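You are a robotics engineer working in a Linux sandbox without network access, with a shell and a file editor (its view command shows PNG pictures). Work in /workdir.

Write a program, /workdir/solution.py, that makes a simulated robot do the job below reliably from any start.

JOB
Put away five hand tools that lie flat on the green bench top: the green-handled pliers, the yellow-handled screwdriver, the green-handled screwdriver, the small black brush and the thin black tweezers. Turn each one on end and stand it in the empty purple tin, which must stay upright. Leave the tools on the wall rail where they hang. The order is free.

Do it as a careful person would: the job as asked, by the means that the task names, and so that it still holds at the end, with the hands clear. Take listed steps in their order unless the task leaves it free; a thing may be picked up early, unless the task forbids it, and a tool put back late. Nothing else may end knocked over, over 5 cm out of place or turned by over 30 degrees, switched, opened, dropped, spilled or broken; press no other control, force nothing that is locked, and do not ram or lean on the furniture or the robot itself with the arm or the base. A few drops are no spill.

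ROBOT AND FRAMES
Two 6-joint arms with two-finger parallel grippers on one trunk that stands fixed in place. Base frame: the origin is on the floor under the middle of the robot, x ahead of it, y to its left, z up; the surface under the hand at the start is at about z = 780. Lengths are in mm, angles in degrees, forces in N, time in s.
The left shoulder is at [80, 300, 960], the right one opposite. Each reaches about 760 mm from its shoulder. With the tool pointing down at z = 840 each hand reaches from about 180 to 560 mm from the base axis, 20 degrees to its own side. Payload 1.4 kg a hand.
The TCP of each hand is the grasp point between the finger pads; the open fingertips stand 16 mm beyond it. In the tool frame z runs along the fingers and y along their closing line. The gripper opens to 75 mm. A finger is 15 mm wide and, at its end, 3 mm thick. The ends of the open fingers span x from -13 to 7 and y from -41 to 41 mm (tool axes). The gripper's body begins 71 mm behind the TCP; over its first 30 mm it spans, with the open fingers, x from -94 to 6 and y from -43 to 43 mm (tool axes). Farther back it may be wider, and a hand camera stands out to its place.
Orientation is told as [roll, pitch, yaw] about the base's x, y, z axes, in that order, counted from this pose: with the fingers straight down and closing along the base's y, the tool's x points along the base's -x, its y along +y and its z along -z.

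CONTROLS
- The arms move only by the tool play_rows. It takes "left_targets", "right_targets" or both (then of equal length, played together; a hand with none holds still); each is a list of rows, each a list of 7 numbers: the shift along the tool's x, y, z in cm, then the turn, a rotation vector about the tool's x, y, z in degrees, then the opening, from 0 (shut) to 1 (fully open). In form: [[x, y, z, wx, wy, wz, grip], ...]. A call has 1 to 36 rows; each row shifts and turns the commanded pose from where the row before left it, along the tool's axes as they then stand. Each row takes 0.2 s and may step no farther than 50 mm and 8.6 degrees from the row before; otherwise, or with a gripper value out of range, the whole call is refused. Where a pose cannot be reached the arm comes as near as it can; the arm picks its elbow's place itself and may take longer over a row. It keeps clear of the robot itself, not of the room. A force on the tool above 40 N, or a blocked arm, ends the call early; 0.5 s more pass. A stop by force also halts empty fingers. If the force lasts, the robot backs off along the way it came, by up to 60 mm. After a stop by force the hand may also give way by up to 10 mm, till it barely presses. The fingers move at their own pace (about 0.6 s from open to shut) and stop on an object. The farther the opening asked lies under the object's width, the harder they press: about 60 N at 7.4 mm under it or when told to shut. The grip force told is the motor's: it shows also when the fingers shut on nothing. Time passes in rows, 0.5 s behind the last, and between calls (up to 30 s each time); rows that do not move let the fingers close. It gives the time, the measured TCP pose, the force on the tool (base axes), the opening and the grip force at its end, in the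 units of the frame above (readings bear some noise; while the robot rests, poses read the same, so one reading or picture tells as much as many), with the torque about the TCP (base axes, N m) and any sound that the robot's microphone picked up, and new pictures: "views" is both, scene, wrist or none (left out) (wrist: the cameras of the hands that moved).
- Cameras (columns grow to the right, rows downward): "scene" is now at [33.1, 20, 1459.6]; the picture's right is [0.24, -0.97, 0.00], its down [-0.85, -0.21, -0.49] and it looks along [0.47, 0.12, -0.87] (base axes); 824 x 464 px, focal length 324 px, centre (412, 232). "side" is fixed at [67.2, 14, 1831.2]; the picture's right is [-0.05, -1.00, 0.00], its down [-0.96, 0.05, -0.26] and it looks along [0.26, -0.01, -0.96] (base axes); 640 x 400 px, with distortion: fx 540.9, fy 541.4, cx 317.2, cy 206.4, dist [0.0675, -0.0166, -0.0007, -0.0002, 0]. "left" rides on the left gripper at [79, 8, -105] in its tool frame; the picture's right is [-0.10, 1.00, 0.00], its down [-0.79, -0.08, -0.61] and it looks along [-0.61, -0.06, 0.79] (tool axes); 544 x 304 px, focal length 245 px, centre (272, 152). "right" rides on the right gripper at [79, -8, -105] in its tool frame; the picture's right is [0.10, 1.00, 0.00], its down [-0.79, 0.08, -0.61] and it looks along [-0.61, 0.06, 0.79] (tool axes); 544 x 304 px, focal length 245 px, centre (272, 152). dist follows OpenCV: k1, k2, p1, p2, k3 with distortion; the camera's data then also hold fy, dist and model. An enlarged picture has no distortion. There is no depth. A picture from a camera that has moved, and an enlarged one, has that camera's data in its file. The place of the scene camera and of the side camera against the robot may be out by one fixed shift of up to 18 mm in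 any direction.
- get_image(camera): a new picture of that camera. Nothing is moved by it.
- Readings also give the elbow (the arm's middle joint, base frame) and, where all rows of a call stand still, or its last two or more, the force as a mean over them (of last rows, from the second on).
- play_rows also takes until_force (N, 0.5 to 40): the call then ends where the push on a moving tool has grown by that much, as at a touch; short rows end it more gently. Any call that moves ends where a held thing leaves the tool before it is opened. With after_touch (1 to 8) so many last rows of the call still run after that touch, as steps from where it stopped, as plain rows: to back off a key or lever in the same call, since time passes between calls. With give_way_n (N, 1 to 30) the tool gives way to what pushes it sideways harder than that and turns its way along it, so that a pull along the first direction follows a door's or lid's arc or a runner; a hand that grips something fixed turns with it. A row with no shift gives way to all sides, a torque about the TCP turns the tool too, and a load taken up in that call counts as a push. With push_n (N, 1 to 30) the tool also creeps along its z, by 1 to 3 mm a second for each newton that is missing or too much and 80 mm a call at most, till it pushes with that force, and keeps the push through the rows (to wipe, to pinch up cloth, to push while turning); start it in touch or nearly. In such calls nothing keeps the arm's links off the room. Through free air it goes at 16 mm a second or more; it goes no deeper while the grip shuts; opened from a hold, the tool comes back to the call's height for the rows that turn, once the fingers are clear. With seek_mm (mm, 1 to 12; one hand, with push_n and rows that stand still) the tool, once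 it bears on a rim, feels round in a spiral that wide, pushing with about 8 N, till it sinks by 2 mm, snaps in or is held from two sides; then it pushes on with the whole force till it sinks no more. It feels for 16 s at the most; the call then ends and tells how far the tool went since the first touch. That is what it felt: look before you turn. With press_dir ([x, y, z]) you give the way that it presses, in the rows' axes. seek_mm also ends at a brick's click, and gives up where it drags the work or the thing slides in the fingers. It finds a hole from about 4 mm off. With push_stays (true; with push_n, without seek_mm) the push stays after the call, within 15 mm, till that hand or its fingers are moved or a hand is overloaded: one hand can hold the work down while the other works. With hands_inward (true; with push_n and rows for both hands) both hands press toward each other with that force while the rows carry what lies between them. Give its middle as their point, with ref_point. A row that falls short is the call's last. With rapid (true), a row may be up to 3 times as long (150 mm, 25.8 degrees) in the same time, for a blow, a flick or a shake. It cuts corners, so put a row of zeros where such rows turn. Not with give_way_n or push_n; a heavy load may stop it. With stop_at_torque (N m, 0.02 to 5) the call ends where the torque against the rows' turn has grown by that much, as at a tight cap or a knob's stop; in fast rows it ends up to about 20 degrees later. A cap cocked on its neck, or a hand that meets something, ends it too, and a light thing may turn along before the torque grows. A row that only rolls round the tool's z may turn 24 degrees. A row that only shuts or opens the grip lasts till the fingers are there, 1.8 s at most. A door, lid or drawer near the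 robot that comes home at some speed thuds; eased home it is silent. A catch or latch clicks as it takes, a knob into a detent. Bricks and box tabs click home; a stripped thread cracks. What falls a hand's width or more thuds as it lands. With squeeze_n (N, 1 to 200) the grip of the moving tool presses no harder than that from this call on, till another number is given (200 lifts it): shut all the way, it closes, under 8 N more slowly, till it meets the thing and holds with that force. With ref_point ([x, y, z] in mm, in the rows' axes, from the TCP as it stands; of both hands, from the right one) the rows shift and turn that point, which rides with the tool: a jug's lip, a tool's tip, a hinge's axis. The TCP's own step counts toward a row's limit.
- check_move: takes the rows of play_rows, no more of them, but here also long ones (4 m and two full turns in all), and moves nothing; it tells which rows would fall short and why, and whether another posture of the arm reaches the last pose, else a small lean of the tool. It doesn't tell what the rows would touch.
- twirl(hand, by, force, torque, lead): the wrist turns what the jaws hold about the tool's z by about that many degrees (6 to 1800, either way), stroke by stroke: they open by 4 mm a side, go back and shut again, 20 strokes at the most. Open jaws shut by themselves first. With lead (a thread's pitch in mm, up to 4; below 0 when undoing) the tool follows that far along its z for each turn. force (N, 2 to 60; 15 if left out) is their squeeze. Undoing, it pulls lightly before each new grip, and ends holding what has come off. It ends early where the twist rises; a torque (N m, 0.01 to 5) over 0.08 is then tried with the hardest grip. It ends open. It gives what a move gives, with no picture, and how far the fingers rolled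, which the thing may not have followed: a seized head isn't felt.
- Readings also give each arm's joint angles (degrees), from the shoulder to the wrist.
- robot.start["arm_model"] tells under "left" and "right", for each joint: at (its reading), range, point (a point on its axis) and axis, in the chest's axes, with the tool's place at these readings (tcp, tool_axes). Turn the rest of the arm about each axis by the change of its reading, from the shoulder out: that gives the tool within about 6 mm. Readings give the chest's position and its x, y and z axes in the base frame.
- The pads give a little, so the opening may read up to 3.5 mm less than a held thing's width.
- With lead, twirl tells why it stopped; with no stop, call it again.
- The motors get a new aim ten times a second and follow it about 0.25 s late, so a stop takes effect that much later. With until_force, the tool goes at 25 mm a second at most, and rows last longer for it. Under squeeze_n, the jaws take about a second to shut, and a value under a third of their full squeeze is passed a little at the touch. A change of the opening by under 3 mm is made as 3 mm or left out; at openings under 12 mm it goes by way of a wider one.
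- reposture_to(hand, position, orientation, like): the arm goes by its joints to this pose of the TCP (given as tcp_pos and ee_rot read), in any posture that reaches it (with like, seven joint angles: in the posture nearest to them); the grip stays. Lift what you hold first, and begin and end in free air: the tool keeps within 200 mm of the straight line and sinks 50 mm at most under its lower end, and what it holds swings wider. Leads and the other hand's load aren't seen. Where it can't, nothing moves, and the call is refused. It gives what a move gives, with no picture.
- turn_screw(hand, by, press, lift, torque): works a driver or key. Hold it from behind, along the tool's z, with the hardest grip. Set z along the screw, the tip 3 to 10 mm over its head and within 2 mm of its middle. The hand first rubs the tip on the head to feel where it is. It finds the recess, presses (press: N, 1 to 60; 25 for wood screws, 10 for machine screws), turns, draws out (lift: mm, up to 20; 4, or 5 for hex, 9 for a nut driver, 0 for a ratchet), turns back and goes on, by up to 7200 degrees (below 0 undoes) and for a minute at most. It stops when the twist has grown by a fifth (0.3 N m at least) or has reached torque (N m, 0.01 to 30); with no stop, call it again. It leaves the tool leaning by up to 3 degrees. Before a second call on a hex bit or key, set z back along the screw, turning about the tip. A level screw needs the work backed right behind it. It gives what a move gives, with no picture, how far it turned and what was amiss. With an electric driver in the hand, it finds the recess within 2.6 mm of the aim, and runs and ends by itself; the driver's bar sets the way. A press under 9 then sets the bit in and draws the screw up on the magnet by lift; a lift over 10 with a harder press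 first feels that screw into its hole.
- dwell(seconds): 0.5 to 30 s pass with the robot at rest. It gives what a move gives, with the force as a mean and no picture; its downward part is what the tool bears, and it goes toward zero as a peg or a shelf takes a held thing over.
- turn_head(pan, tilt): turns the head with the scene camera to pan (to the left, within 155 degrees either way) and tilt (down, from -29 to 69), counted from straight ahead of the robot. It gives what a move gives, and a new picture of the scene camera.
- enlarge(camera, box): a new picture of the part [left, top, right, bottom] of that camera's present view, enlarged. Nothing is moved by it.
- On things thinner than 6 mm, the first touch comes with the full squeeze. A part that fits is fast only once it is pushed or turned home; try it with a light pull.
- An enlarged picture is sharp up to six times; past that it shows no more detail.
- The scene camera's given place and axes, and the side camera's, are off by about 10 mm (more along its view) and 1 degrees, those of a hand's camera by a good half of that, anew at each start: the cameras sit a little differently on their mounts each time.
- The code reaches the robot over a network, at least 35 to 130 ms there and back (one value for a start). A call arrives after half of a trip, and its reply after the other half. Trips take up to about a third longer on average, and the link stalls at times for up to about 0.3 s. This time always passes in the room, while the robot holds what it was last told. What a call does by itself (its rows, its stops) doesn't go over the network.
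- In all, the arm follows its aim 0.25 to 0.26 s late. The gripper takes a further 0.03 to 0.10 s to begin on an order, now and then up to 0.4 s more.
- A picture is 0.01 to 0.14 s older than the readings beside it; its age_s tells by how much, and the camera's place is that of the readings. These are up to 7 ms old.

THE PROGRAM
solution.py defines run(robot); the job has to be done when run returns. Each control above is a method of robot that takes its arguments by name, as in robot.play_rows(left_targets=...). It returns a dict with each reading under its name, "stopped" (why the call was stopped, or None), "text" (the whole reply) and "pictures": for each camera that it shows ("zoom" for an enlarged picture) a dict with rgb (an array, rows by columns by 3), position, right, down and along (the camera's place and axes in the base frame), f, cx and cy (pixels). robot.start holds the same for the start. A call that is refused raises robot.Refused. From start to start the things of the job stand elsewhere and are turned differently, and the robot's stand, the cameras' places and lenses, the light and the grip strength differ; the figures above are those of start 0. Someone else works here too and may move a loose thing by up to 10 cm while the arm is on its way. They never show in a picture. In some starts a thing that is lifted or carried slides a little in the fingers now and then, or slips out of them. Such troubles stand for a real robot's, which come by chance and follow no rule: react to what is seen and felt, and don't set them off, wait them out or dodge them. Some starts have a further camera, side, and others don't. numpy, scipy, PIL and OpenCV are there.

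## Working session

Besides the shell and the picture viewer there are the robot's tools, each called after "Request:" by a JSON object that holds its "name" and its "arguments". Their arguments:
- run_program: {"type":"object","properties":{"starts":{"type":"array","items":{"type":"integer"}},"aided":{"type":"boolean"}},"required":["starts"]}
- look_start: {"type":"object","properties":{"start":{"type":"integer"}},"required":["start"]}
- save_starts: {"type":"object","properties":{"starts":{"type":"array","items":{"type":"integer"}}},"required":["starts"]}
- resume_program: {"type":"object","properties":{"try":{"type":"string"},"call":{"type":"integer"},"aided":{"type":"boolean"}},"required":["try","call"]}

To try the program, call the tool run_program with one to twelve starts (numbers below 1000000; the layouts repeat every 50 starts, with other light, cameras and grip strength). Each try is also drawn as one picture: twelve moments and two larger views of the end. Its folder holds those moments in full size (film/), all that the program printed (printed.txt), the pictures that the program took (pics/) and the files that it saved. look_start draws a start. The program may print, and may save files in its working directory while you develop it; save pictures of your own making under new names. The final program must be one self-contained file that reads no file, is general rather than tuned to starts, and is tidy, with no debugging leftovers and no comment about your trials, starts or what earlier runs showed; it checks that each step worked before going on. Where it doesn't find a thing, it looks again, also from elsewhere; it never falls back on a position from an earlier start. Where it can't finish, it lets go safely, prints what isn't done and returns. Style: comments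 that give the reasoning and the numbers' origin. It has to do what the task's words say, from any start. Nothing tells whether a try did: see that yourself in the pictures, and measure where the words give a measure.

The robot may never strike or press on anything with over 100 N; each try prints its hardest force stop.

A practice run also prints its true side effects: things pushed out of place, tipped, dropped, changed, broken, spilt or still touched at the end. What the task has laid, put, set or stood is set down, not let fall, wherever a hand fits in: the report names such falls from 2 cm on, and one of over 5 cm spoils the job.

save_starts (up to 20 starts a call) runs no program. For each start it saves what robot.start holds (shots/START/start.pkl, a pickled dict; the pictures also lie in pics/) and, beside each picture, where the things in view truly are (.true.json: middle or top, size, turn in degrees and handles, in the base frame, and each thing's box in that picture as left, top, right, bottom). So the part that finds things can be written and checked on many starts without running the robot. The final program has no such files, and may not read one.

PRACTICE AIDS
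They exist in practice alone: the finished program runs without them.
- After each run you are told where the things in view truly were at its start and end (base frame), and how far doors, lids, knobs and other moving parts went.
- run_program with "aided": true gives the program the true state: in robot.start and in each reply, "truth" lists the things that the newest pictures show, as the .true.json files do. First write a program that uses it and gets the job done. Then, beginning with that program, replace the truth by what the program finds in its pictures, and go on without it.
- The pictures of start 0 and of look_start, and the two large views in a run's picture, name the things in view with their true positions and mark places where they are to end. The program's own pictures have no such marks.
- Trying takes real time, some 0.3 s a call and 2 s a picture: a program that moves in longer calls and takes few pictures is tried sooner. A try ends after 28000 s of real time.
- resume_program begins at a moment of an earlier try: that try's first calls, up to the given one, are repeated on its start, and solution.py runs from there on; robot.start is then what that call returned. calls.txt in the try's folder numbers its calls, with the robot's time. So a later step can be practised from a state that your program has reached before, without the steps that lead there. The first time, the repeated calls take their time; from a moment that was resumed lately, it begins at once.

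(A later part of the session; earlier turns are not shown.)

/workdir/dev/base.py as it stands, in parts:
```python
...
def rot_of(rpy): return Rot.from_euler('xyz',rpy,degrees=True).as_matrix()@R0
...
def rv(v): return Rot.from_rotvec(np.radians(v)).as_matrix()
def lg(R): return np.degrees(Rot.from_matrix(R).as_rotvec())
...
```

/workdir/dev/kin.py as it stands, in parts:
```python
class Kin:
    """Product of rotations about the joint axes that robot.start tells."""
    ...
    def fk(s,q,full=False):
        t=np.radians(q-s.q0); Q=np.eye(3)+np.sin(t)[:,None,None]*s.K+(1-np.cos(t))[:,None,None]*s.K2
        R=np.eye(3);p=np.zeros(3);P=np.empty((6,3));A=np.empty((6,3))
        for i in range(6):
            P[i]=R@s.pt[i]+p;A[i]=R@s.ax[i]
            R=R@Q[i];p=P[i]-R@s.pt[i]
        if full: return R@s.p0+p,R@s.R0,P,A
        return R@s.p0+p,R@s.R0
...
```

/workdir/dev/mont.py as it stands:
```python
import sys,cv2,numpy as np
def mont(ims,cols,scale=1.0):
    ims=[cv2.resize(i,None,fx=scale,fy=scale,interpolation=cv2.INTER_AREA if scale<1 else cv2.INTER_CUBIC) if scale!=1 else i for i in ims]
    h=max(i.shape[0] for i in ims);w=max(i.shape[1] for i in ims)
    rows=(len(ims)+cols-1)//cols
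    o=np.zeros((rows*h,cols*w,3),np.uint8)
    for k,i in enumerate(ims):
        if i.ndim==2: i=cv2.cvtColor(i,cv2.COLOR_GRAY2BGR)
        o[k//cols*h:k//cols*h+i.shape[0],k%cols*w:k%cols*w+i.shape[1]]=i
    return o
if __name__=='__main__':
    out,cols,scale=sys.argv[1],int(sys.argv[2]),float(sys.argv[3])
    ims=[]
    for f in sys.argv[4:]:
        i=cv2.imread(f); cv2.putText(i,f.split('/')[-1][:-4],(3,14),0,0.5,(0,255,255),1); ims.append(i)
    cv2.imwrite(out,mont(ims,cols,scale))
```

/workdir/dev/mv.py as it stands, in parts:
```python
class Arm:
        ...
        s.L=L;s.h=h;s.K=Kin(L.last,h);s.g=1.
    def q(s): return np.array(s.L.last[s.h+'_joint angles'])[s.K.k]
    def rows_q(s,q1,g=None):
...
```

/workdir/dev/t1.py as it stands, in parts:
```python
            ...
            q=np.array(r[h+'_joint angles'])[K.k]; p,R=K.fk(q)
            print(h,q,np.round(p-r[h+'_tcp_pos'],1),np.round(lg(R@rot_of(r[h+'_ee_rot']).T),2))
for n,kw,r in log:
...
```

Request:
{"name": "run_program", "arguments": {"starts": [0,1,2], "aided": true}}

```text
start 0: the simulator could not run this start; take another

start 1: the program ran to its end; ended at 180 s after 61 calls; force stops 0; side effects: none; picture: runs/003_start1/film.png
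truly, at the start (base frame, mm): flat pliers middle [442.0, -187.0, 785.0], turned -180.0 degrees; tool tin middle [531.0, 97.0, 837.0], turned 165.0 degrees; anti-static brush middle [305.0, 60.0, 786.0], turned 29.0 degrees; cross-head screwdriver middle [400.0, -24.0, 789.0], turned -180.0 degrees; cross-head screwdriver middle [380.0, -204.0, 789.0], turned -180.0 degrees; tweezers middle [587.0, 277.0, 784.0], turned -117.0 degrees; supply board middle [380.0, 350.0, 789.0], turned -100.0 degrees; foam swab middle [464.0, 248.0, 784.0], turned -80.0 degrees; flat pliers moving half middle [413.0, -198.0, 785.0], turned to 0.0 degrees (shut 0.0, open 25.0); hot air hose middle [522.0, -310.0, 795.0]; suspect fuse middle [321.0, 185.0, 785.0], turned -70.0 degrees; splicer battery middle [530.0, 400.0, 826.0], turned -90.0 degrees; spare driver direction slider middle [445.0, -471.0, 808.0], slid to 0.0 (shut 0.0, open 14.0); label tape middle [580.0, -270.0, 789.0], turned 180.0 degrees; tweezers sprung leg middle [591.0, 275.0, 784.0], turned to -0.0 degrees (shut 0.0, open 4.0); spare driver chuck middle [311.0, -495.0, 808.0], turned to -0.0 degrees (shut 0.0, open 360.0)
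truly, at the end (base frame, mm): flat pliers middle [442.0, -187.0, 785.0], turned -180.0 degrees; tool tin middle [531.0, 97.0, 837.0], turned 165.0 degrees; anti-static brush middle [305.0, 60.0, 786.0], turned 29.0 degrees; cross-head screwdriver middle [400.0, -24.0, 789.0], turned -180.0 degrees; cross-head screwdriver middle [380.0, -204.0, 789.0], turned -180.0 degrees; tweezers middle [587.0, 277.0, 784.0], turned -117.0 degrees; spare driver chuck middle [311.0, -495.0, 808.0], turned to -0.0 degrees (shut 0.0, open 360.0); spare driver trigger middle [385.0, -546.0, 808.0], slid to -0.0 (shut 0.0, open 6.0); spare cordless driver middle [398.0, -556.0, 808.0], turned 177.0 degrees; red test probe middle [300.0, 654.0, 785.0], turned -90.0 degrees; rubber foot middle [300.0, -685.0, 789.0], turned -80.0 degrees; black test probe middle [330.0, 654.0, 785.0], turned -90.0 degrees; rubber foot middle [305.0, -711.0, 789.0], turned -80.0 degrees; microscope power key middle [600.0, 641.0, 1009.0], slid to -0.0 (shut 0.0, open 3.0); spare driver direction slider middle [445.0, -471.0, 808.0], slid to 0.0 (shut 0.0, open 14.0); cooling fan rotor middle [440.0, 530.0, 796.0], turned to -0.0 degrees (shut 0.0, open 360.0)
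truly, parts that move: flat pliers moving half turns from 0 (shut) to 25 (open) degrees: 0 at the start, 0 to 0 on the way, 0 at the end; spare driver direction slider slides from 0 (shut) to 14 (open) mm: 0 at the start, 0 to 0 on the way, 0 at the end; tweezers sprung leg turns from 0 (shut) to 4 (open) degrees: -0 at the start, -0 to -0 on the way, -0 at the end; spare driver chuck turns from 0 (shut) to 360 (open) degrees: -0 at the start, -0 to -0 on the way, -0 at the end; spare driver trigger slides from 0 (shut) to 6 (open) mm: -0 at the start, -0 to -0 on the way, -0 at the end; hot air station power switch turns from -7 (shut) to 7 (open) degrees: -7 at the start, -7 to -7 on the way, -7 at the end; hot air station heat dial turns from 0 (shut) to 120 (open) degrees: 0 at the start, 0 to 0 on the way, 0 at the end; microscope power key slides from 0 (shut) to 3 (open) mm: -0 at the start, -0 to -0 on the way, -0 at the end
5] None
left 17.0 dq [-0.   1.2 -0.6  0.4  0.3  0.5] None
left 18.6 dq [ 0.3 -1.6  1.3 -0.7  0.8  0.2] None
left 20.2 dq [-0.3  1.5 -2.7  1.5 -1.2 -0.9] None
left 22.2 dq [ 0.1  1.4 -0.9  0.3 -0.3  0.5] None
left 25.2 dq [ 0.1 -0.1  0.6 -0.4  0.8 -0.2] None
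left 29.7 dq [-0.7 -0.8  0.1  0.1 -0.8  0.4] None
left 35.7 dq [ 0.3  1.2 -0.6  0.1  1.   0.3] None
left 37.9 dq [-0.4 -1.6  1.8 -0.9 -0.1 -0.3] None
left 40.1 dq [ 0.4  0.8 -0.7 -0.  -0.9  0.2] None
left 45.5 dq [-0.2  0.8 -0.7  1.3 -0.  -0.2] None
left 48.2 dq [-0.  -0.6  0.9 -1.4 -0.2 -0.3] None
left 54.0 dq [ 0.1 -0.2 -0.4  0.5  0.8 -0.4] None
left 56.0 dq [ 0.5 -0.4  0.2 -0.2 -0.8  1.2] None
left 60.4 dq [-0.1 -2.2  3.6 -1.7 -0.2 -0.3] None
left 62.7 dq [ 0.5  1.5 -1.   0.8  1.1  0.4] None
left 64.9 dq [-0.1 -1.1  0.6 -1.9 -0.4 -1.6] None
left 71.7 dq [ 0.4 -1.4  1.2 -0.7  0.9 -0. ] None
left 75.5 dq [-0.   1.2  0.1 -0.6 -1.2  0.2] None
left 77.8 dq [-0.2 -0.2  0.3  1.1  0.9 -0.5] None
left 80.4 dq [ 0.2  0.3 -0.6  0.2 -0.9  0.5] None
left 83.0 dq [ 0.  -1.1  0.8 -0.3 -0.2  0.6] None
left 88.2 dq [ 0.2  0.7 -1.4  1.4  1.1 -1. ] None
left 90.8 dq [-0.1  0.6  0.1  0.3 -0.5  0.9] None
left 93.6 dq [-0.2  0.7 -0.4 -0.3 -0.3 -0.1] None
right 96.4 dq [-0.3 -1.3  0.3 -0.3 -0.3  0.1] None
right 99.8 dq [-0.   1.7 -1.   0.5  0.6  0.2] None
right 102.7 dq [ 0.1 -1.2  1.6 -0.5 -0.5  0.1] None
right 109.5 dq [ 0.4 -0.2 -1.3  0.6  0.8 -0.4] None
right 111.1 dq [-0.2  0.5 -1.1  0.7 -0.8  0.5] None
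right 112.9 dq [0.4 0.3 0.4 0.1 0.8 0.6] None
right 114.9 dq [ 0.  -2.4  4.  -2.6  0.2 -0.4] None
right 117.1 dq [ 0.1  1.  -2.7  2.3 -0.5 -0.3] None
right 122.3 dq [ 0.1  1.2 -0.2 -0.8  0.2  0.6] None
right 127.0 dq [-0.  -0.1 -0.1  0.6  0.4 -0. ] None
right 132.0 dq [ 0.2 -1.1  0.2  0.1 -0.7  0.5] None
right 133.8 dq [-0.6  0.7 -0.1  0.2 -0.3 -0.7] None
right 135.2 dq [ 0.5  0.  -0.2  0.3  0.1  0.3] None
right 137.3 dq [-0.4 -1.2  1.7 -1.1  0.2 -0.3] None
right 139.5 dq [-0.4 -0.3  0.1 -1.  -0.7 -0.9] None
right 144.9 dq [ 0.5  0.4 -1.6  0.9  1.2  0.2] None
right 149.6 dq [-0.3  1.2 -0.3  0.2 -0.9  0.3] None
right 151.8 dq [ 0.  -1.2  0.9 -0.6  0.3  0.1] None
right 158.4 dq [ 0.6 -0.9 -0.1  0.6  1.2 -0.2] None
right 159.8 dq [-0.3  1.4 -0.5  0.  -1.3  0.3] None
right 166.0 dq [-0.1  0.3 -0.1 -0.3  0.5  0.7] None
right 171.1 dq [ 0.3 -0.9  0.9 -0.3  0.7 -0.3] None
right 173.7 dq [ 0.1 -0.3 -0.2  0.1  0.4  0.4] None
right 176.9 dq [ 0.   1.4 -0.6  0.4 -1.   0.1] None
right 179.7 dq [-0.1  0.1 -0.2 -0.3 -0.3 -0.1] None

start 2: the simulator could not run this start; take another
```

```bash
cd /workdir; ls runs runs/*; P=runs/003_start1/pics; ls $P | grep png | tr '\n' ' '; python3 dev/mont.py v/a.png 3 0.66 $P/*zoom.png; python3 dev/mont.py v/b.png 4 0.7 $(ls $P/*_left.png | tail -16)
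```

```text
runs:
002_start0
003_start0
003_start1
003_start2

runs/002_start0:
calls.txt
film
film.png
log.pkl
pics
printed.txt
solution.py

runs/003_start0:
pics
printed.txt
solution.py

runs/003_start1:
calls.txt
film
film.png
log.pkl
pics
printed.txt
solution.py

runs/003_start2:
pics
printed.txt
solution.py
000_left.png 000_right.png 000_scene.png 000_side.png 006_scene.png 007_zoom.png 008_zoom.png 009_zoom.png 010_zoom.png 011_zoom.png 012_zoom.png 014_left.png 016_left.png 017_left.png 018_left.png 020_left.png 021_left.png 023_left.png 025_left.png 026_left.png 027_left.png 029_left.png 030_left.png 032_left.png 033_left.png 035_left.png 036_left.png 037_left.png 039_left.png 040_left.png 042_left.png 043_left.png 045_left.png 051_right.png 053_right.png 054_right.png 056_right.png 057_right.png 058_right.png 059_right.png 061_right.png 062_right.png 064_right.png 065_right.png 067_right.png 068_right.png 069_right.png 070_right.png 072_right.png 073_right.png 074_right.png 076_right.png 077_right.png 078_right.png 080_right.png 
```

View /workdir/v/a.png

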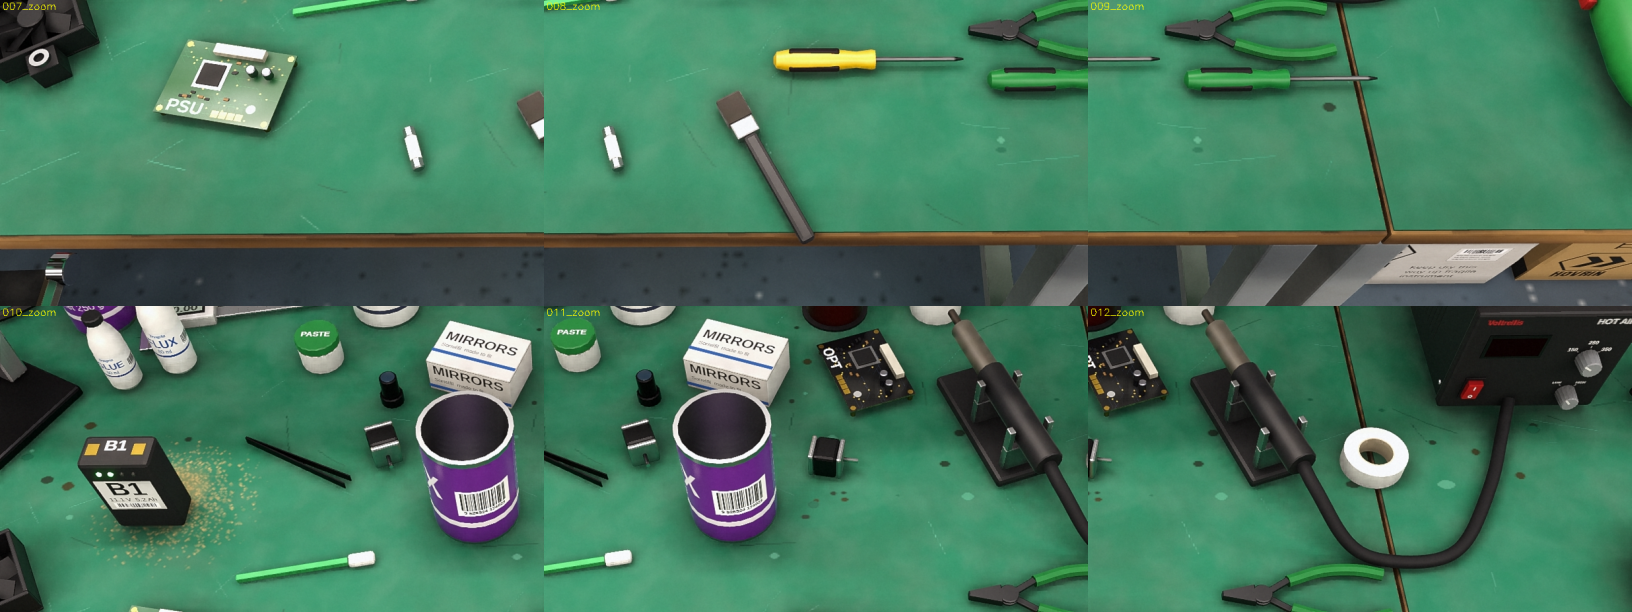

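View /workdir/v/b.png

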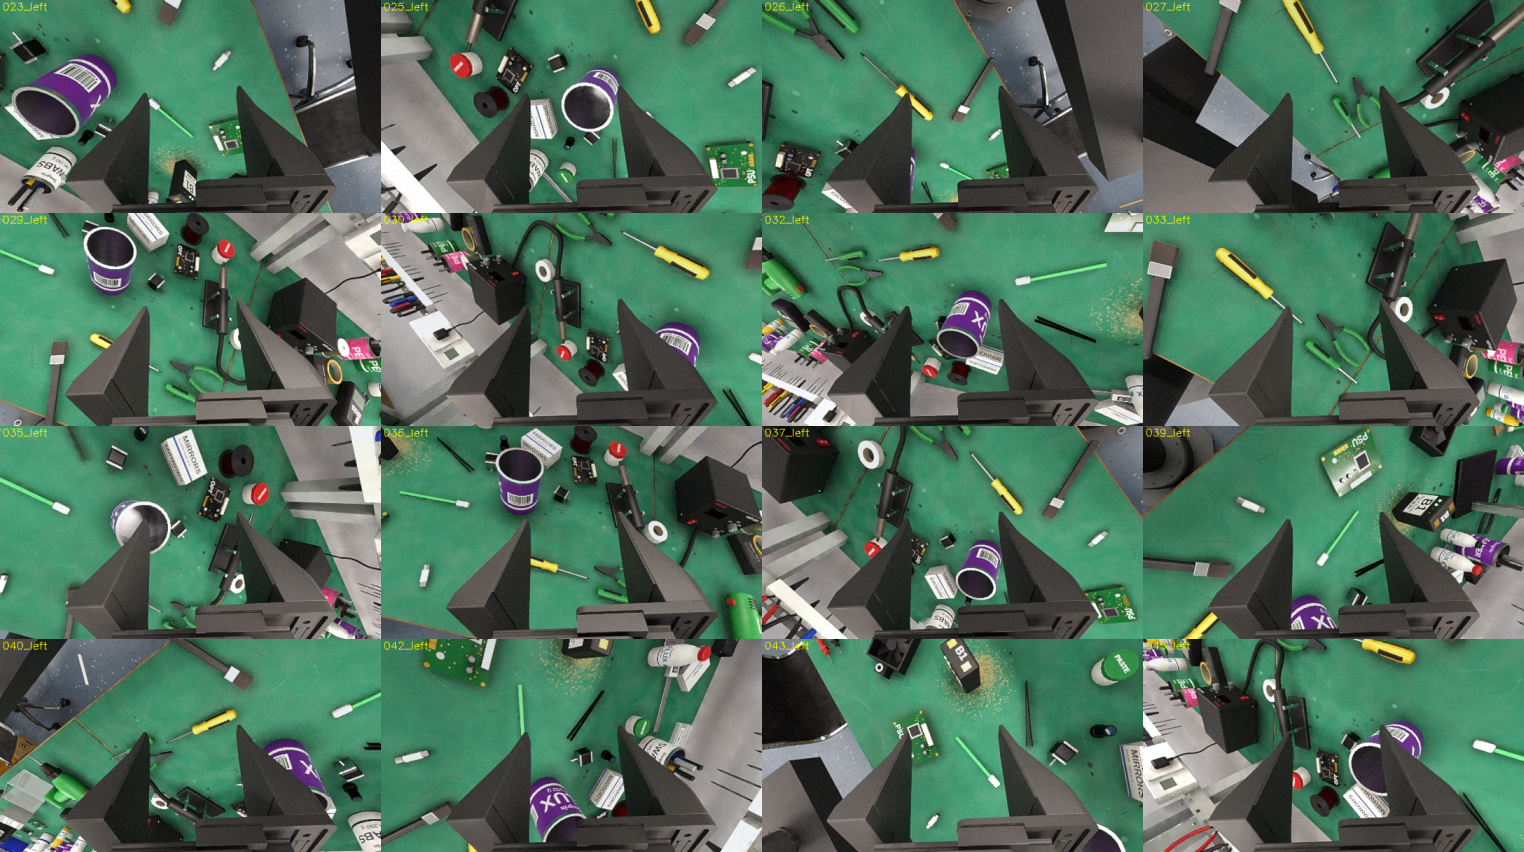

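```bash
cd /workdir; for s in 0 2; do echo == $s; wc -l runs/003_start$s/printed.txt; tail -3 runs/003_start$s/printed.txt; ls -la --time-style=full-iso runs/003_start$s runs/003_start$s/pics | tail -4; done; ls -la --time-style=full-iso runs/003_start1 runs/003_start1/pics | sed -n '1,20p;$p'; ps aux --sort=-%cpu | head -5
```

```text
== 0
35 runs/003_start0/printed.txt
right 107.9 dq [ 0.3 -0.3 -0.2 -0.1  0.9 -0.1] None
right 109.5 dq [-0.1 -0.  -1.   0.7 -0.7  0. ] None
right 111.2 dq [-0.   1.2  0.3 -0.5  0.9  0.4] None
-rw-r--r-- 1 agent agent    195 1970-01-01 00:00:00.000000000 +0000 056_right.json
-rw-r--r-- 1 agent agent 244789 1970-01-01 00:00:00.000000000 +0000 056_right.png
-rw-r--r-- 1 agent agent    196 1970-01-01 00:00:00.000000000 +0000 057_right.json
-rw-r--r-- 1 agent agent 239557 1970-01-01 00:00:00.000000000 +0000 057_right.png
== 2
36 runs/003_start2/printed.txt
right 112.7 dq [ 0.5  0.4 -1.3  0.4  0.8 -0.6] None
right 114.3 dq [-0.2  0.2 -0.9  1.  -0.6  0.4] None
right 116.0 dq [ 0.3  1.2 -0.6 -0.2  1.   0.7] None
-rw-r--r-- 1 agent agent    195 1970-01-01 00:00:00.000000000 +0000 058_right.json
-rw-r--r-- 1 agent agent 257302 1970-01-01 00:00:00.000000000 +0000 058_right.png
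-rw-r--r-- 1 agent agent    195 1970-01-01 00:00:00.000000000 +0000 059_right.json
-rw-r--r-- 1 agent agent 251178 1970-01-01 00:00:00.000000000 +0000 059_right.png
runs/003_start1:
total 18140
drwxr-xr-x 4 agent agent     4096 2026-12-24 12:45:05.395762973 +0000 .
drwxr-xr-x 6 agent agent     4096 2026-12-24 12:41:32.987752818 +0000 ..
-rw-r--r-- 1 agent agent     1215 1970-01-01 00:00:00.000000000 +0000 calls.txt
drwxr-xr-x 2 agent agent     4096 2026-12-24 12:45:05.015762955 +0000 film
-rw-r--r-- 1 agent agent  1786690 1970-01-01 00:00:00.000000000 +0000 film.png
-rw-r--r-- 1 agent agent 16752304 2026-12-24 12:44:50.947762282 +0000 log.pkl
drwxr-xr-x 2 agent agent     4096 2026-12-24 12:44:44.962112704 +0000 pics
-rw-r--r-- 1 agent agent     2740 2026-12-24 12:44:50.931762281 +0000 printed.txt
-rw-r--r-- 1 agent agent     5565 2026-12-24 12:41:27.917203545 +0000 solution.py

runs/003_start1/pics:
total 16504
drwxr-xr-x 2 agent agent   4096 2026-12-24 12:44:44.962112704 +0000 .
drwxr-xr-x 4 agent agent   4096 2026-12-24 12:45:05.395762973 +0000 ..
-rw-r--r-- 1 agent agent    194 1970-01-01 00:00:00.000000000 +0000 000_left.json
-rw-r--r-- 1 agent agent 268497 1970-01-01 00:00:00.000000000 +0000 000_left.png
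-rw-r--r-- 1 agent agent    196 1970-01-01 00:00:00.000000000 +0000 000_right.json
-rw-r--r-- 1 agent agent 237038 1970-01-01 00:00:00.000000000 +0000 000_right.png
-rw-r--r-- 1 agent agent 270871 1970-01-01 00:00:00.000000000 +0000 080_right.png
USER       PID %CPU %MEM    VSZ   RSS TTY      STAT START   TIME COMMAND
root         1  0.1  0.3  64616 12624 ?        S<Ll 12:26   0:55 /process_api --firecracker-init --addr 0.0.0.0:2024 --max-ws-buffer-size 32768 --block-local-connections --log-vsock-port 5002 --control-vsock-port 5001 --listen-vsock-port 2024 --tcp-readiness-only --auth-required
root      1195  0.0  0.0      0     0 ?        I    20:28   0:00 [kdamond.0]
root      1150  0.0  0.0      0     0 ?        I    20:28   0:00 [kworker/0:1-virtio_vsock]
```

```bash
cd /workdir
cd dev; cat >> base.py <<'E'
def watchdog(sec):
    import threading,os,sys,traceback
    main=threading.get_ident()
    def kill():
        print('WATCHDOG'); traceback.print_stack(sys._current_frames()[main],file=sys.stdout); sys.stdout.flush(); os._exit(1)
    t=threading.Timer(sec,kill); t.daemon=True; t.start()
E
cat > reg.py <<'E'
exec(open('base.py').read());exec(open('kin.py').read())
from scipy.optimize import least_squares
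from mont import mont
def dec(c): return {**c,'rgb':cv2.imdecode(c['rgb'],1)[...,::-1].copy()}
class Cam:
    def __init__(s,c):
        s.p=np.array(c['position'],float); s.R=Rot.from_matrix(np.c_[c['right'],c['down'],c['along']]).as_matrix()
        s.K=np.array([[c['f'],0,c['cx']],[0,c['f'],c['cy']],[0,0,1]]); s.rgb=c['rgb']
    def px(s,P):
        u=(np.asarray(P)-s.p)@s.R@s.K.T; return u[...,:2]/u[...,2:]
    def hit(s,uv,z):
        uv=np.asarray(uv,float); d=np.concatenate([uv,np.ones(uv.shape[:-1]+(1,))],-1)@np.linalg.inv(s.K).T@s.R.T
        return s.p+d*((z-s.p[2])/d[...,2])[...,None]
X1,Y1,NX,NY=800,480,650,960
def ortho(c,z=780,img=None):
    M=np.array([[0,-1,X1-c.p[0]],[-1,0,Y1-c.p[1]],[0,0,z-c.p[2]]],float)
    H=c.K@c.R.T@M
    img=c.rgb if img is None else img
    o=cv2.warpPerspective(img,H,(NY,NX),flags=cv2.INTER_LINEAR|cv2.WARP_INVERSE_MAP)
    w=H[2,0]*np.arange(NY)[None]+H[2,1]*np.arange(NX)[:,None]+H[2,2]
    m=cv2.warpPerspective(np.ones(img.shape[:2],np.uint8),H,(NY,NX),flags=cv2.INTER_NEAREST|cv2.WARP_INVERSE_MAP)&(w>1)
    return o*(m[...,None] if o.ndim==3 else m),m>0
if __name__=='__main__':
    log=pickle.load(open('../runs/003_start1/log.pkl','rb'))
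    tiles=[Cam(dec(r['pictures']['zoom'])) for n,kw,r in log if n=='enlarge']
    acc=np.zeros((NX,NY,3));W=np.zeros((NX,NY))
    for t in tiles:
        o,m=ortho(t); w=cv2.distanceTransform(m.astype(np.uint8),cv2.DIST_L2,3); acc+=o*w[...,None];W+=w
    M=(acc/np.maximum(W,1e-6)[...,None]).astype(np.uint8)
    def hp(o):
        g=np.log(o[...,1].astype(np.float32)+10); return np.clip(128+1500*(cv2.GaussianBlur(g,(0,0),1.5)-cv2.GaussianBlur(g,(0,0),8)),0,255).astype(np.uint8)
    ws=[Cam(dec(r['pictures']['left'])) for n,kw,r in log if n=='play_rows' and 'left' in r['pictures']]
    o,m=ortho(ws[7])
    cv2.imwrite('../v/a.png',mont([M[...,::-1],hp(M),o[...,::-1],hp(o)],2,0.85))
E
python3 reg.py
```

```text
(no output)
```

View /workdir/v/a.png

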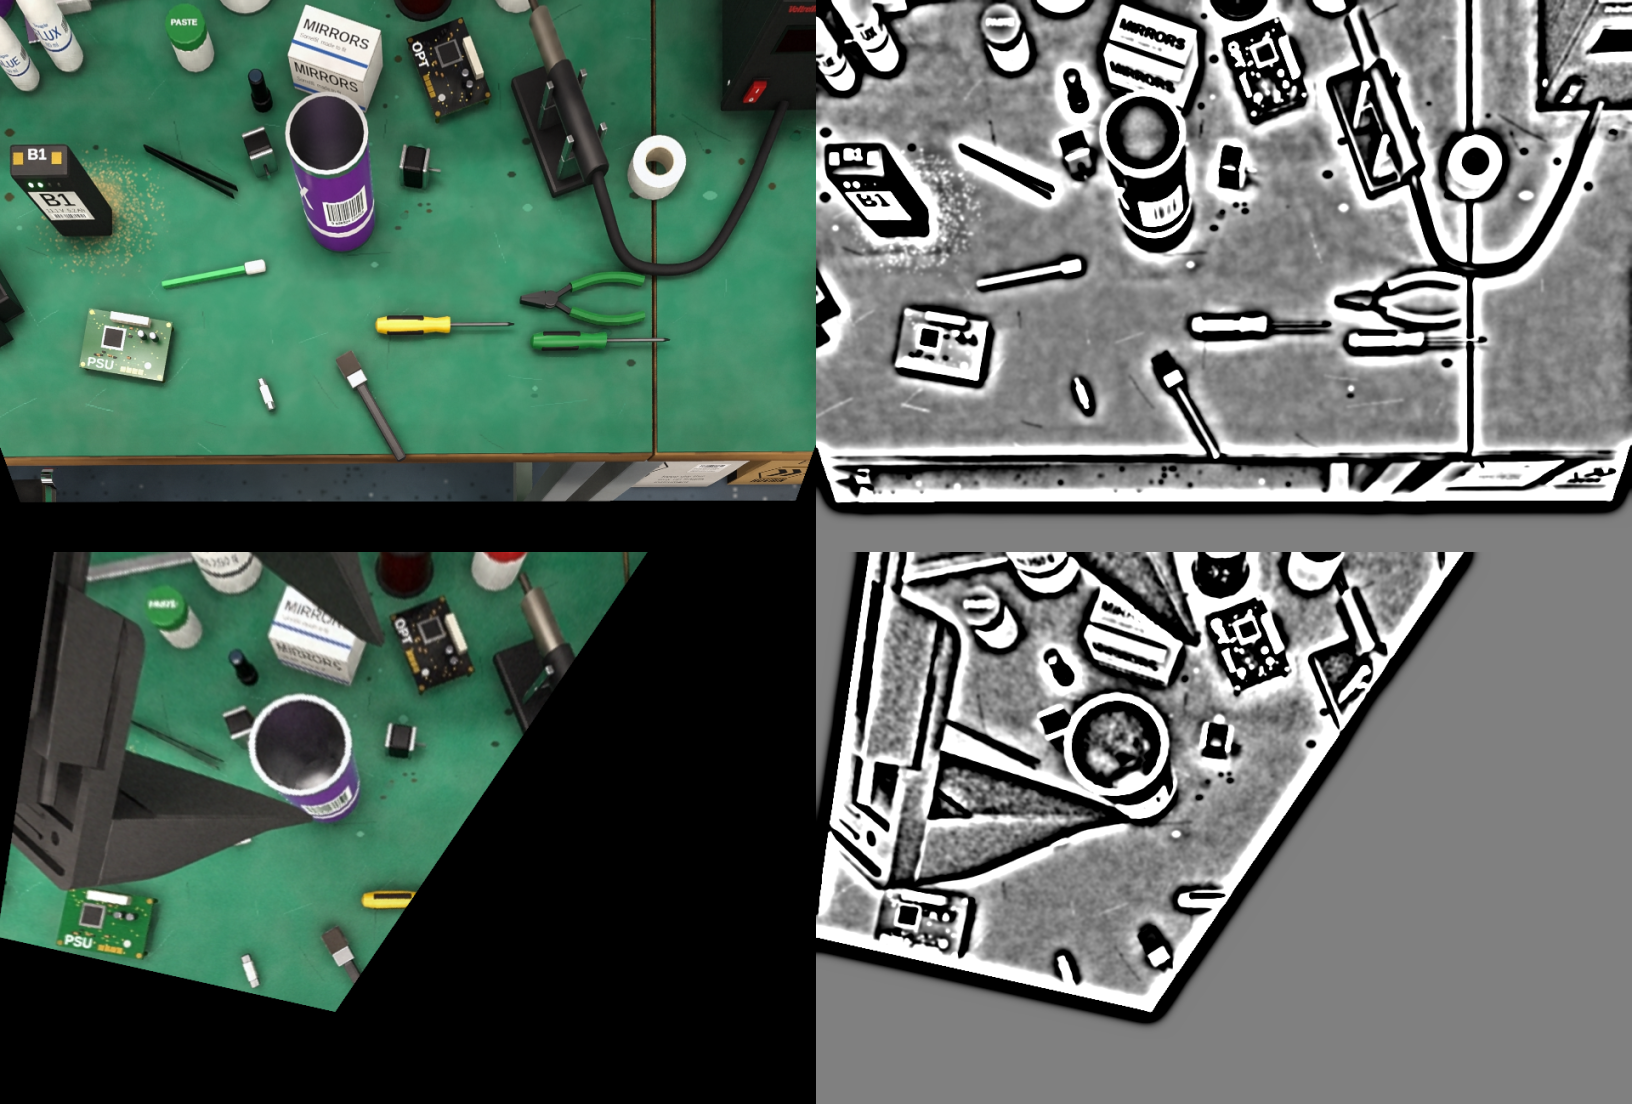

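```bash
cd /workdir/dev; cat > reg2.py <<'E'
exec(open('reg.py').read().split("if __name__")[0])
def green(rgb):
    f=cv2.GaussianBlur(rgb,(0,0),1).astype(np.float32)+4; r,g,b=f[...,0],f[...,1],f[...,2]
    return (g>1.25*r)&(g>1.08*b)&(b>0.9*r)&(g>35)
def disk(r): return cv2.getStructuringElement(cv2.MORPH_ELLIPSE,(2*r+1,2*r+1))
def feat(o,m,fine):
    g=np.log(o[...,1].astype(np.float32)+10)
    if fine:
        b=green(o)
        n,lab,st,_=cv2.connectedComponentsWithStats((~b).astype(np.uint8))
        b|=(st[:,4]<90)[lab]
        m=cv2.erode((b&m).astype(np.uint8),disk(5))>0
    w=m.astype(np.float32); B=lambda a,s: cv2.GaussianBlur(a,(0,0),s)
    h=(B(g*w,1.3)/(B(w,1.3)+1e-4)-B(g*w,6)/(B(w,6)+1e-4))*w
    return np.tanh(h/(0.03 if fine else 0.12)).astype(np.float32),m
def selfmask(shape):
    m=np.ones(shape[:2],np.uint8)
    for poly in ([(212,105),(60,240),(60,304),(225,304)],[(328,105),(484,240),(484,304),(318,304)],[(60,230),(484,230),(484,304),(60,304)]): cv2.fillPoly(m,[np.array(poly)],0)
    return cv2.erode(m,disk(8))
def matches(fw,mw,fm,half,search,step):
    out=[]; pad=cv2.copyMakeBorder(fm,search,search,search,search,0)
    cover=cv2.blur(mw.astype(np.float32),(2*half,2*half))
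    for i in range(half,NX-half,step):
        for j in range(half,NY-half,step):
            if cover[i,j]<0.5: continue
            t=fw[i-half:i+half,j-half:j+half]
            s=cv2.matchTemplate(pad[i-half:i+half+2*search,j-half:j+half+2*search],t,cv2.TM_CCOEFF_NORMED)
            _,v,_,(u,w)=cv2.minMaxLoc(s)
            if v<0.3 or v>0.999 or min(u,w)==0 or max(u,w)==2*search: continue
            du=(s[w,u+1]-s[w,u-1])/(2*(2*v-s[w,u+1]-s[w,u-1])+1e-9); dw=(s[w+1,u]-s[w-1,u])/(2*(2*v-s[w+1,u]-s[w-1,u])+1e-9)
            out.append((X1-i,Y1-j,X1-(i+w+dw-search),Y1-(j+u+du-search),v))
    return np.array(out).reshape(-1,5)
def locate(c,maps,rng=np.random.default_rng(0)):
    import copy
    c0=c; sm=selfmask(c.rgb.shape); c=copy.copy(c)
    def moved(x):
        d=copy.copy(c0); d.p=c0.p+x[:3]; d.R=rv(x[3:])@c0.R; return d
    x=np.zeros(6)
    for fine,half,search,step,tol in((0,28,50,24,7),(0,24,14,20,3),(1,24,8,16,1.5),(1,24,4,16,1.2)):
        o,m=ortho(c); m&=ortho(c,img=sm)[0]>0
        I,J=np.mgrid[:NX,:NY]; m&=np.hypot(X1-I-c.p[0],Y1-J-c.p[1])<1.5*(c.p[2]-780)
        fw,mw=feat(o,m,fine); M=matches(fw,mw,maps[fine],half,search,step)
        if len(M)<6: return None
        uv=c.px(np.c_[M[:,:2],np.full(len(M),780)])
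        res=lambda x: moved(x).hit(uv,780)[:,:2]-M[:,2:4]
        r0=res(x).ravel(); Jc=np.array([(res(x+0.1*e).ravel()-r0)/0.1 for e in np.eye(6)]).T
        pri=np.diag(1/np.array([12,12,12,4,4,4.])**2)*(tol/2)**2; best=None
        for it in range(150):
            k=rng.choice(len(M),3,replace=False); k=np.r_[2*k,2*k+1]
            d=np.linalg.solve(Jc[k].T@Jc[k]+pri,-Jc[k].T@r0[k]-pri@x)
            e=np.linalg.norm((r0+Jc@d).reshape(-1,2),axis=1); sc=(np.maximum(0,1-(e/tol)**2)*M[:,4]).sum()
            if best is None or sc>best[0]: best=(sc,d)
        x=x+best[1]
        x=least_squares(lambda x:np.r_[res(x).ravel()*np.repeat(M[:,4],2),np.sqrt(np.diag(pri))*x*0.3],x,loss='cauchy',f_scale=tol/4).x
        c=moved(x); e=np.linalg.norm(res(x),axis=1)
    k=e<1.5
    return c,x,k.sum(),len(M),np.sqrt(np.mean(e[k]**2)),uv[k],M[k,2:4]
if __name__=='__main__':
    log=pickle.load(open('../runs/003_start1/log.pkl','rb'))
    tiles=[Cam(dec(r['pictures']['zoom'])) for n,kw,r in log if n=='enlarge']
    acc=np.zeros((NX,NY,3));W=np.zeros((NX,NY))
    for t in tiles:
        o,m=ortho(t); w=cv2.distanceTransform(m.astype(np.uint8),cv2.DIST_L2,3); acc+=o*w[...,None];W+=w
    M=(acc/np.maximum(W,1e-6)[...,None]).astype(np.uint8)
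    maps=[feat(M,W>0,f)[0] for f in(0,1)]
    out=[]
    for n,kw,r in log:
        if n!='play_rows': continue
        for h in r['pictures']:
            t=time.time(); c=Cam(dec(r['pictures'][h])); z=locate(c,maps)
            if z is None: print(h,'fail'); continue
            p=np.array(r[h+'_tcp_pos']); dp=z[0].p+rv(z[1][3:])@(p-c.p)-p
            print(h[0],np.round(r[h+'_joint angles'])[[0,1,3,4,5,6]].astype(int),'dtcp',np.round(dp,1),'dR',np.round(z[1][3:],1),z[2],z[3],'%.2f %.1fs'%(z[4],time.time()-t))
            out.append((h,np.array(r[h+'_joint angles'])[[0,1,3,4,5,6]],p,rot_of(r[h+'_ee_rot']),c.p,c.R,c.K,z[5],z[6],z[2],z[3]))
    pickle.dump((out,log[0][2],tiles[0].p,tiles[0].R),open('/tmp/reg.pkl','wb'))
E
timeout 500 python3 reg2.py
```

```text
l [  17   13   89   56   95 -102] dtcp [ 15.9 -19.6   1.4] dR [ 0.8  0.1 -0.9] 78 160 0.87 0.6s
l [  12   30   68   74   84 -105] dtcp [  8.1 -29.2   8.6] dR [ 4.1 -2.9 -0.7] 50 116 0.95 0.6s
l [  5  32  54  76  86 -93] dtcp [  3.8 -18.1  -4.2] dR [-0.1 -2.4 -0.9] 73 149 0.89 0.6s
l [ 27  24  81  81 102 -47] dtcp [ 12.5 -19.   -5.5] dR [-1.3 -1.3 -1.2] 149 244 0.86 0.5s
l [16 20 90 81 80 15] dtcp [ 11.7 -18.7  -5.8] dR [-1.1 -2.6 -1.3] 207 305 0.85 0.6s
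l [  18   34   58   64  100 -106] dtcp [  9.  -17.1   2. ] dR [ 0.2 -0.7 -0.6] 86 120 0.70 0.5s
l [ 18   8 105  64  86  83] dtcp [ 11.3 -19.2  -1.4] dR [-0.2 -2.2 -1.1] 174 226 0.77 0.5s
l [18 40 49 77 72 82] dtcp [ 11.4 -15.8  -0.6] dR [-0.3 -2.3 -0.6] 165 239 0.79 0.6s
l [ 47  34  69  84  86 109] dtcp [ 12.3 -27.4  -2.3] dR [-0.1 -2.3 -0.8] 117 190 0.75 0.4s
l [ 49  33  70  64  94 -62] dtcp [ 13.4 -19.3  -0.8] dR [-0.1 -1.2 -0.9] 122 165 0.80 0.5s
l [ 62  30  75  48 143 -87] dtcp [ 11.1 -18.2   2.4] dR [ 0.6 -0.2 -0.1] 189 278 0.89 0.6s
l [29 24 74 54 62 60] dtcp [ 10.9 -17.4  -5.7] dR [-0.6 -2.8 -0.6] 220 306 0.92 0.6s
l [12 22 79 73 69  6] dtcp [ 11.1 -17.6  -5. ] dR [-0.6 -2.3 -1.1] 228 306 0.73 0.6s
l [ 62  38  75  48 127 -67] dtcp [ 12.5 -16.6  -2.5] dR [-0.  -0.9 -0.8] 109 202 0.77 0.5s
l [ 30  27  72  47 106 -98] dtcp [ 13.6 -17.8   1.3] dR [ 0.5 -0.2 -0.7] 87 182 0.75 0.5s
l [  66   15  109   23  147 -102] dtcp [  9.  -18.8   2.2] dR [ 0.7 -0.6  0.1] 297 433 0.86 0.8s
l [35 32 55 77 76 87] dtcp [ 11.9 -19.8  -0.5] dR [-0.4 -2.4 -0.9] 241 431 0.87 0.7s
l [ 27  31  84  83 118   3] dtcp [  9.7 -20.   -4.8] dR [-1.6 -1.6 -1.2] 125 186 0.93 0.4s
l [36 27 75 76 78 10] dtcp [ 13.7 -15.5  -5.4] dR [-1.3 -1.9 -1.2] 183 277 0.87 0.6s
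l [ 18  20  92  52 115 -52] dtcp [  8.4 -19.6  -0.2] dR [-0.3 -0.5 -1. ] 143 228 0.71 0.5s
l [ 20  30  78  76 126 -97] dtcp [ 11.9 -20.8   0.3] dR [-0.3  0.2 -0.2] 126 171 0.66 0.5s
l [14 42 55 75 52 37] dtcp [  9.9 -17.9  -3.1] dR [-0.3 -2.6 -0.6] 173 254 0.78 0.5s
r [ 18  14  95  75  87 -77] dtcp [ 22.8 -17.7   3.7] dR [-0.8  1.6  1.9] 136 183 0.81 0.5s
r [ 53  16  82  63 107 -99] dtcp [ 13.8 -17.9  -4.6] dR [-2.9  0.9  1.9] 239 381 0.76 0.8s
r [16 32 59 80 72 87] dtcp [ 10.5 -21.8  -3. ] dR [-2.3  1.5  1.8] 196 274 0.77 0.6s
r [32 34 59 70 92 92] dtcp [ 10.9 -26.9  -4.8] dR [-2.9  1.5  1.5] 203 285 0.68 0.6s
r [14 21 94 59 73 70] dtcp [ 12.9 -24.3  -0.9] dR [-1.9  1.7  1.8] 161 253 0.81 0.5s
r [39 30 61 82 72 74] dtcp [ 17.  -27.8  -4.9] dR [-2.9  0.8  1.6] 458 541 0.82 0.8s
r [ 37  38  53  66  95 106] dtcp [  7.6 -24.7  -8.1] dR [-3.3  1.3  1.8] 150 206 0.71 0.5s
r [ 17  28  64  83  94 -73] dtcp [ 16.  -14.5   1.4] dR [-0.9  1.2  1.9] 106 181 0.86 0.6s
r [52 15 92 51 93 94] dtcp [ 15.  -30.9  -8.6] dR [-3.8  0.5  1.3] 263 349 0.75 0.6s
r [ 26  39  54  72 104 -83] dtcp [ 16.1 -14.9  -2.4] dR [-0.9  2.   2. ] 119 165 0.71 0.5s
r [ 43   7 100  51 132 -63] dtcp [ 18.2 -12.1  -0.7] dR [-3.6  1.5  1.5] 178 301 0.86 0.6s
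r [ 54   6 103  50 136 -56] dtcp [ 18.  -13.4  -0.1] dR [-3.9  1.1  1.4] 180 304 0.85 0.6s
r [ 14   8  98  46 110 -83] dtcp [ 18.4 -15.1   0.2] dR [-1.   2.1  1.9] 157 256 0.96 0.5s
r [ 50  31  81  69 142 -62] dtcp [ 17.9 -12.4  -2.7] dR [-3.2  1.2  1.5] 262 364 0.82 0.7s
r [21 38 57 81 66 65] dtcp [ 14.2 -25.5  -3. ] dR [-2.1  1.3  1.9] 264 370 0.81 0.7s
r [ 22  24  76  62  96 -67] dtcp [ 17.5 -17.4  -1.2] dR [-1.2  1.8  1.7] 129 177 0.73 0.5s
r [ 48  30  66  78 124 -75] dtcp [ 14.9 -14.1  -2.7] dR [-3.   1.   1.7] 220 328 0.78 0.7s
r [-2 35 71 58 59 83] dtcp [  7.8 -18.7  -3.3] dR [-1.6  0.9  1.4] 92 138 0.84 0.4s
r [  6  27  79  48  68 102] dtcp [  7.5 -21.5  -6.3] dR [-1.7  1.5  1.5] 109 167 0.80 0.5s
r [ 32  11 103  60  98 -72] dtcp [ 18.6 -18.9   2.2] dR [-1.5  1.5  1.7] 125 184 0.76 0.5s
r [32 16 82 74 81 85] dtcp [ 14.6 -27.2  -2. ] dR [-2.7  1.3  1.5] 212 313 0.84 0.6s
r [16 52 47 82 32 42] dtcp [ 19.3 -23.   -5.1] dR [-1.8  0.9  1.7] 142 240 0.82 0.6s
```

```bash
cd /workdir/dev; cat > fit1.py <<'E'
exec(open('reg.py').read().split("if __name__")[0])
np.set_printoptions(suppress=True,linewidth=200,precision=2)
out,st,sp,sR=pickle.load(open('/tmp/reg.pkl','rb'))
out=[o for o in out if o[9]>0.5*o[10] and o[9]>80]
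K={h:Kin(st,h) for h in('left','right')}
def torque(K,q):
    p,R,P,A=K.fk(q,True)
    pts=[((P[1]+P[2])/2,1.3,1),((P[2]+P[3])/2,1.0,2),((P[3]+P[4])/2,.45,3),((P[4]+P[5])/2,.35,4),(p+R@[-40,0,-90],.75,5)]
    return np.array([sum(A[i]@np.cross(c-P[i],[0,0,-9.81*m]) for c,m,k in pts if k>=i) for i in range(6)])/1000
T=[torque(K[o[0]],o[1]) for o in out]
print(np.array(T)[::6])
def model(x,o,t,use):
    a=x[6:].reshape(2,-1)[int(o[0]=='right')]
    q=o[1]+a[:6]+use[0]*a[12:18]*t+use[1]*a[18:24]*np.tanh(t/0.05)
    p,R=K[o[0]].fk(q); p0,R0_=K[o[0]].fk(o[1]); p=p+o[2]-p0
    cp=o[3].T@(o[4]-o[2])+a[6:9]; cR=o[3].T@o[5]@rv(a[9:12])
    return p,R,p+R@cp,R@cR
def reso(x,o,t,use,d=np.zeros(6)):
    p,R,cp,cR=model(x,o,t,use); cp=p+d[:3]+rv(d[3:])@(cp-p); cR=rv(d[3:])@cR
    k=slice(None,None,3)
    ray=(np.c_[o[8][k],np.full(len(o[8][k]),780)]-sp)@rv(x[3:6]).T; s=sp+x[:3]; W=s+ray*((780-s[2])/ray[:,2])[:,None]
    u=(W-cp)@cR@o[6].T
    return (u[:,:2]/u[:,2:]-o[7][k]).ravel()
sig=np.r_[[12]*3,[1]*3,np.tile(np.r_[[2]*6,[5]*3,[.7]*3,[.3,.3,.3,1,1,1],[.5]*6],2)]
for use in((0,0),(1,0),(1,1)):
    s=least_squares(lambda x:np.r_[np.concatenate([reso(x,o,t,use) for o,t in zip(out,T)]),x/sig*2],np.zeros(len(sig)),x_scale=sig,max_nfev=12)
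    x=s.x; print(use,'rms px',np.sqrt(np.mean(s.fun[:-len(sig)]**2)),'scene',x[:6]); print(x[6:].reshape(2,-1))
    D=np.array([least_squares(lambda d:reso(x,o,t,use,d),np.zeros(6)).x for o,t in zip(out,T)])
    print('per view rest: rms',np.sqrt((D**2).mean(0)),'max',np.abs(D).max(0))
for o,t,d in list(zip(out,T,D))[::3]:
    p,R,_,_=model(x,o,t,use); print(o[0],o[1].round(),p-o[2],lg(R@o[3].T),d)
E
timeout 500 python3 fit1.py
```

```text
[[ 0.    8.46  5.03 -0.04 -0.15  0.  ]
 [ 0.   10.06  5.56  0.49 -0.06  0.01]
 [ 0.    9.88  5.44  0.58  0.17 -0.01]
 [ 0.    7.09  5.09  0.04  0.01 -0.  ]
 [ 0.   10.81  5.71  0.76 -0.02 -0.01]
 [ 0.    7.05  5.93  0.86 -0.21  0.01]
 [ 0.    9.64  5.9   0.83  0.23 -0.01]]
(0, 0) rms px 0.8463650988926062 scene [-18.61  11.77   9.61   0.75   0.33  -1.43]
[[ 1.48  0.32  0.03 -1.03  0.74 -1.38  3.55  1.42 -4.11 -0.29 -0.55 -0.3   0.   -0.   -0.    0.    0.    0.    0.    0.   -0.   -0.   -0.   -0.  ]
 [-1.03  0.08  0.92  1.65  0.24 -1.12 -1.55 -2.73 -7.64 -0.24 -0.28 -0.34  0.    0.    0.    0.    0.    0.    0.    0.    0.    0.    0.    0.  ]]
per view rest: rms [2.04 1.92 1.54 0.39 0.51 0.2 ] max [3.64 6.74 5.6  1.01 1.19 0.76]
(1, 0) rms px 0.7948754354400087 scene [-18.06  11.46   7.23   0.8    0.32  -1.52]
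[[ 1.54 -0.63 -0.12 -1.39  0.67 -1.42  2.75  1.42 -2.3  -0.26 -0.52 -0.28  0.    0.05  0.13  0.22  0.23 -0.71 -0.    0.    0.   -0.   -0.   -0.  ]
 [-1.   -1.05  0.76  1.42  0.24 -0.99 -2.46 -2.57 -6.01 -0.18 -0.25 -0.3   0.    0.08  0.12  0.23  0.28  0.09  0.    0.    0.    0.    0.    0.  ]]
per view rest: rms [1.87 1.89 1.39 0.38 0.46 0.19] max [3.71 7.34 4.91 1.25 1.02 0.76]
(1, 1) rms px 0.7088276245480108 scene [-16.85  12.36   8.02   0.72   0.4   -1.54]
[[ 1.44 -0.48  0.11 -1.49  0.47 -1.47  3.12  1.58 -2.89 -0.24 -0.53 -0.24 -0.    0.06  0.07  0.01 -0.71 -0.02  0.   -0.03  0.01  0.16  0.27 -0.12]
 [-1.05 -0.94  1.    0.67  0.24 -1.05 -1.81 -2.43 -5.62 -0.23 -0.26 -0.32  0.    0.07  0.06  0.24 -0.17  0.04 -0.   -0.06  0.06  0.76  0.19  0.25]]
per view rest: rms [1.77 1.91 1.22 0.38 0.43 0.19] max [4.06 6.9  4.34 1.3  0.96 0.74]
left [ 27.  24.  81.  81. 102. -47.] [ 3.   -9.15 -2.6 ] [-0.25 -0.81 -2.89] [-1.65  1.61 -2.21 -0.5  -0.58  0.04]
left [ 18.   8. 105.  64.  86.  83.] [-1.15 -5.77 -1.98] [ 0.35 -1.11 -2.85] [-0.61  1.13 -0.12 -0.13 -0.31  0.13]
left [ 49.  33.  70.  64.  94. -62.] [ -3.92 -10.7   -1.79] [-0.1  -0.88 -2.87] [-1.19 -0.81 -1.17  0.01 -0.37  0.34]
left [12. 22. 79. 73. 69.  6.] [ 0.49 -6.47 -3.35] [ 0.35 -1.54 -2.8 ] [-0.44 -0.79  0.63  0.05 -0.13  0.08]
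left [35. 32. 55. 77. 76. 87.] [-4.97 -8.69 -2.88] [ 0.19 -1.51 -2.7 ] [-0.05 -0.78  0.2   0.01  0.01 -0.02]
left [ 18.  20.  92.  52. 115. -52.] [ 2.98 -9.65 -0.35] [ 0.68 -0.38 -2.67] [-1.99 -0.28  0.05 -0.09 -0.35  0.12]
right [ 18.  14.  95.  75.  87. -77.] [-8.34 -9.56 -2.14] [-0.74  1.84  0.02] [ 0.   -0.51 -0.68  0.04 -0.13  0.09]
right [32. 34. 59. 70. 92. 92.] [ -4.54 -14.02  -7.53] [-1.96  2.05 -0.1 ] [-1.54 -0.18 -0.07 -0.13 -0.44 -0.05]
right [ 37.  38.  53.  66.  95. 106.] [ -2.77 -14.38  -9.65] [-2.17  2.04 -0.07] [-3.31  1.72 -0.25 -0.27 -0.6   0.25]
right [ 26.  39.  54.  72. 104. -83.] [ -6.22 -13.02  -6.2 ] [-1.51  2.59 -0.12] [-2.76  1.55 -0.07  0.07 -0.47  0.26]
right [ 14.   8.  98.  46. 110. -83.] [-10.16 -10.24  -7.37] [-1.13  2.63 -0.21] [-1.31 -2.24 -0.08  0.49 -0.29  0.26]
right [ 22.  24.  76.  62.  96. -67.] [ -8.2  -12.29  -5.99] [-1.31  2.47 -0.15] [-2.83 -1.11 -0.57  0.17 -0.71 -0.14]
right [  6.  27.  79.  48.  68. 102.] [ -8.09 -10.58  -9.85] [-0.99  2.21 -0.3 ] [-1.33 -2.94  0.43  0.38 -0.35  0.06]
right [16. 52. 47. 82. 32. 42.] [-1.58 -9.61 -4.48] [-0.79  1.53 -0.46] [-2.16  0.58  1.26 -0.23 -0.62  0.12]
```

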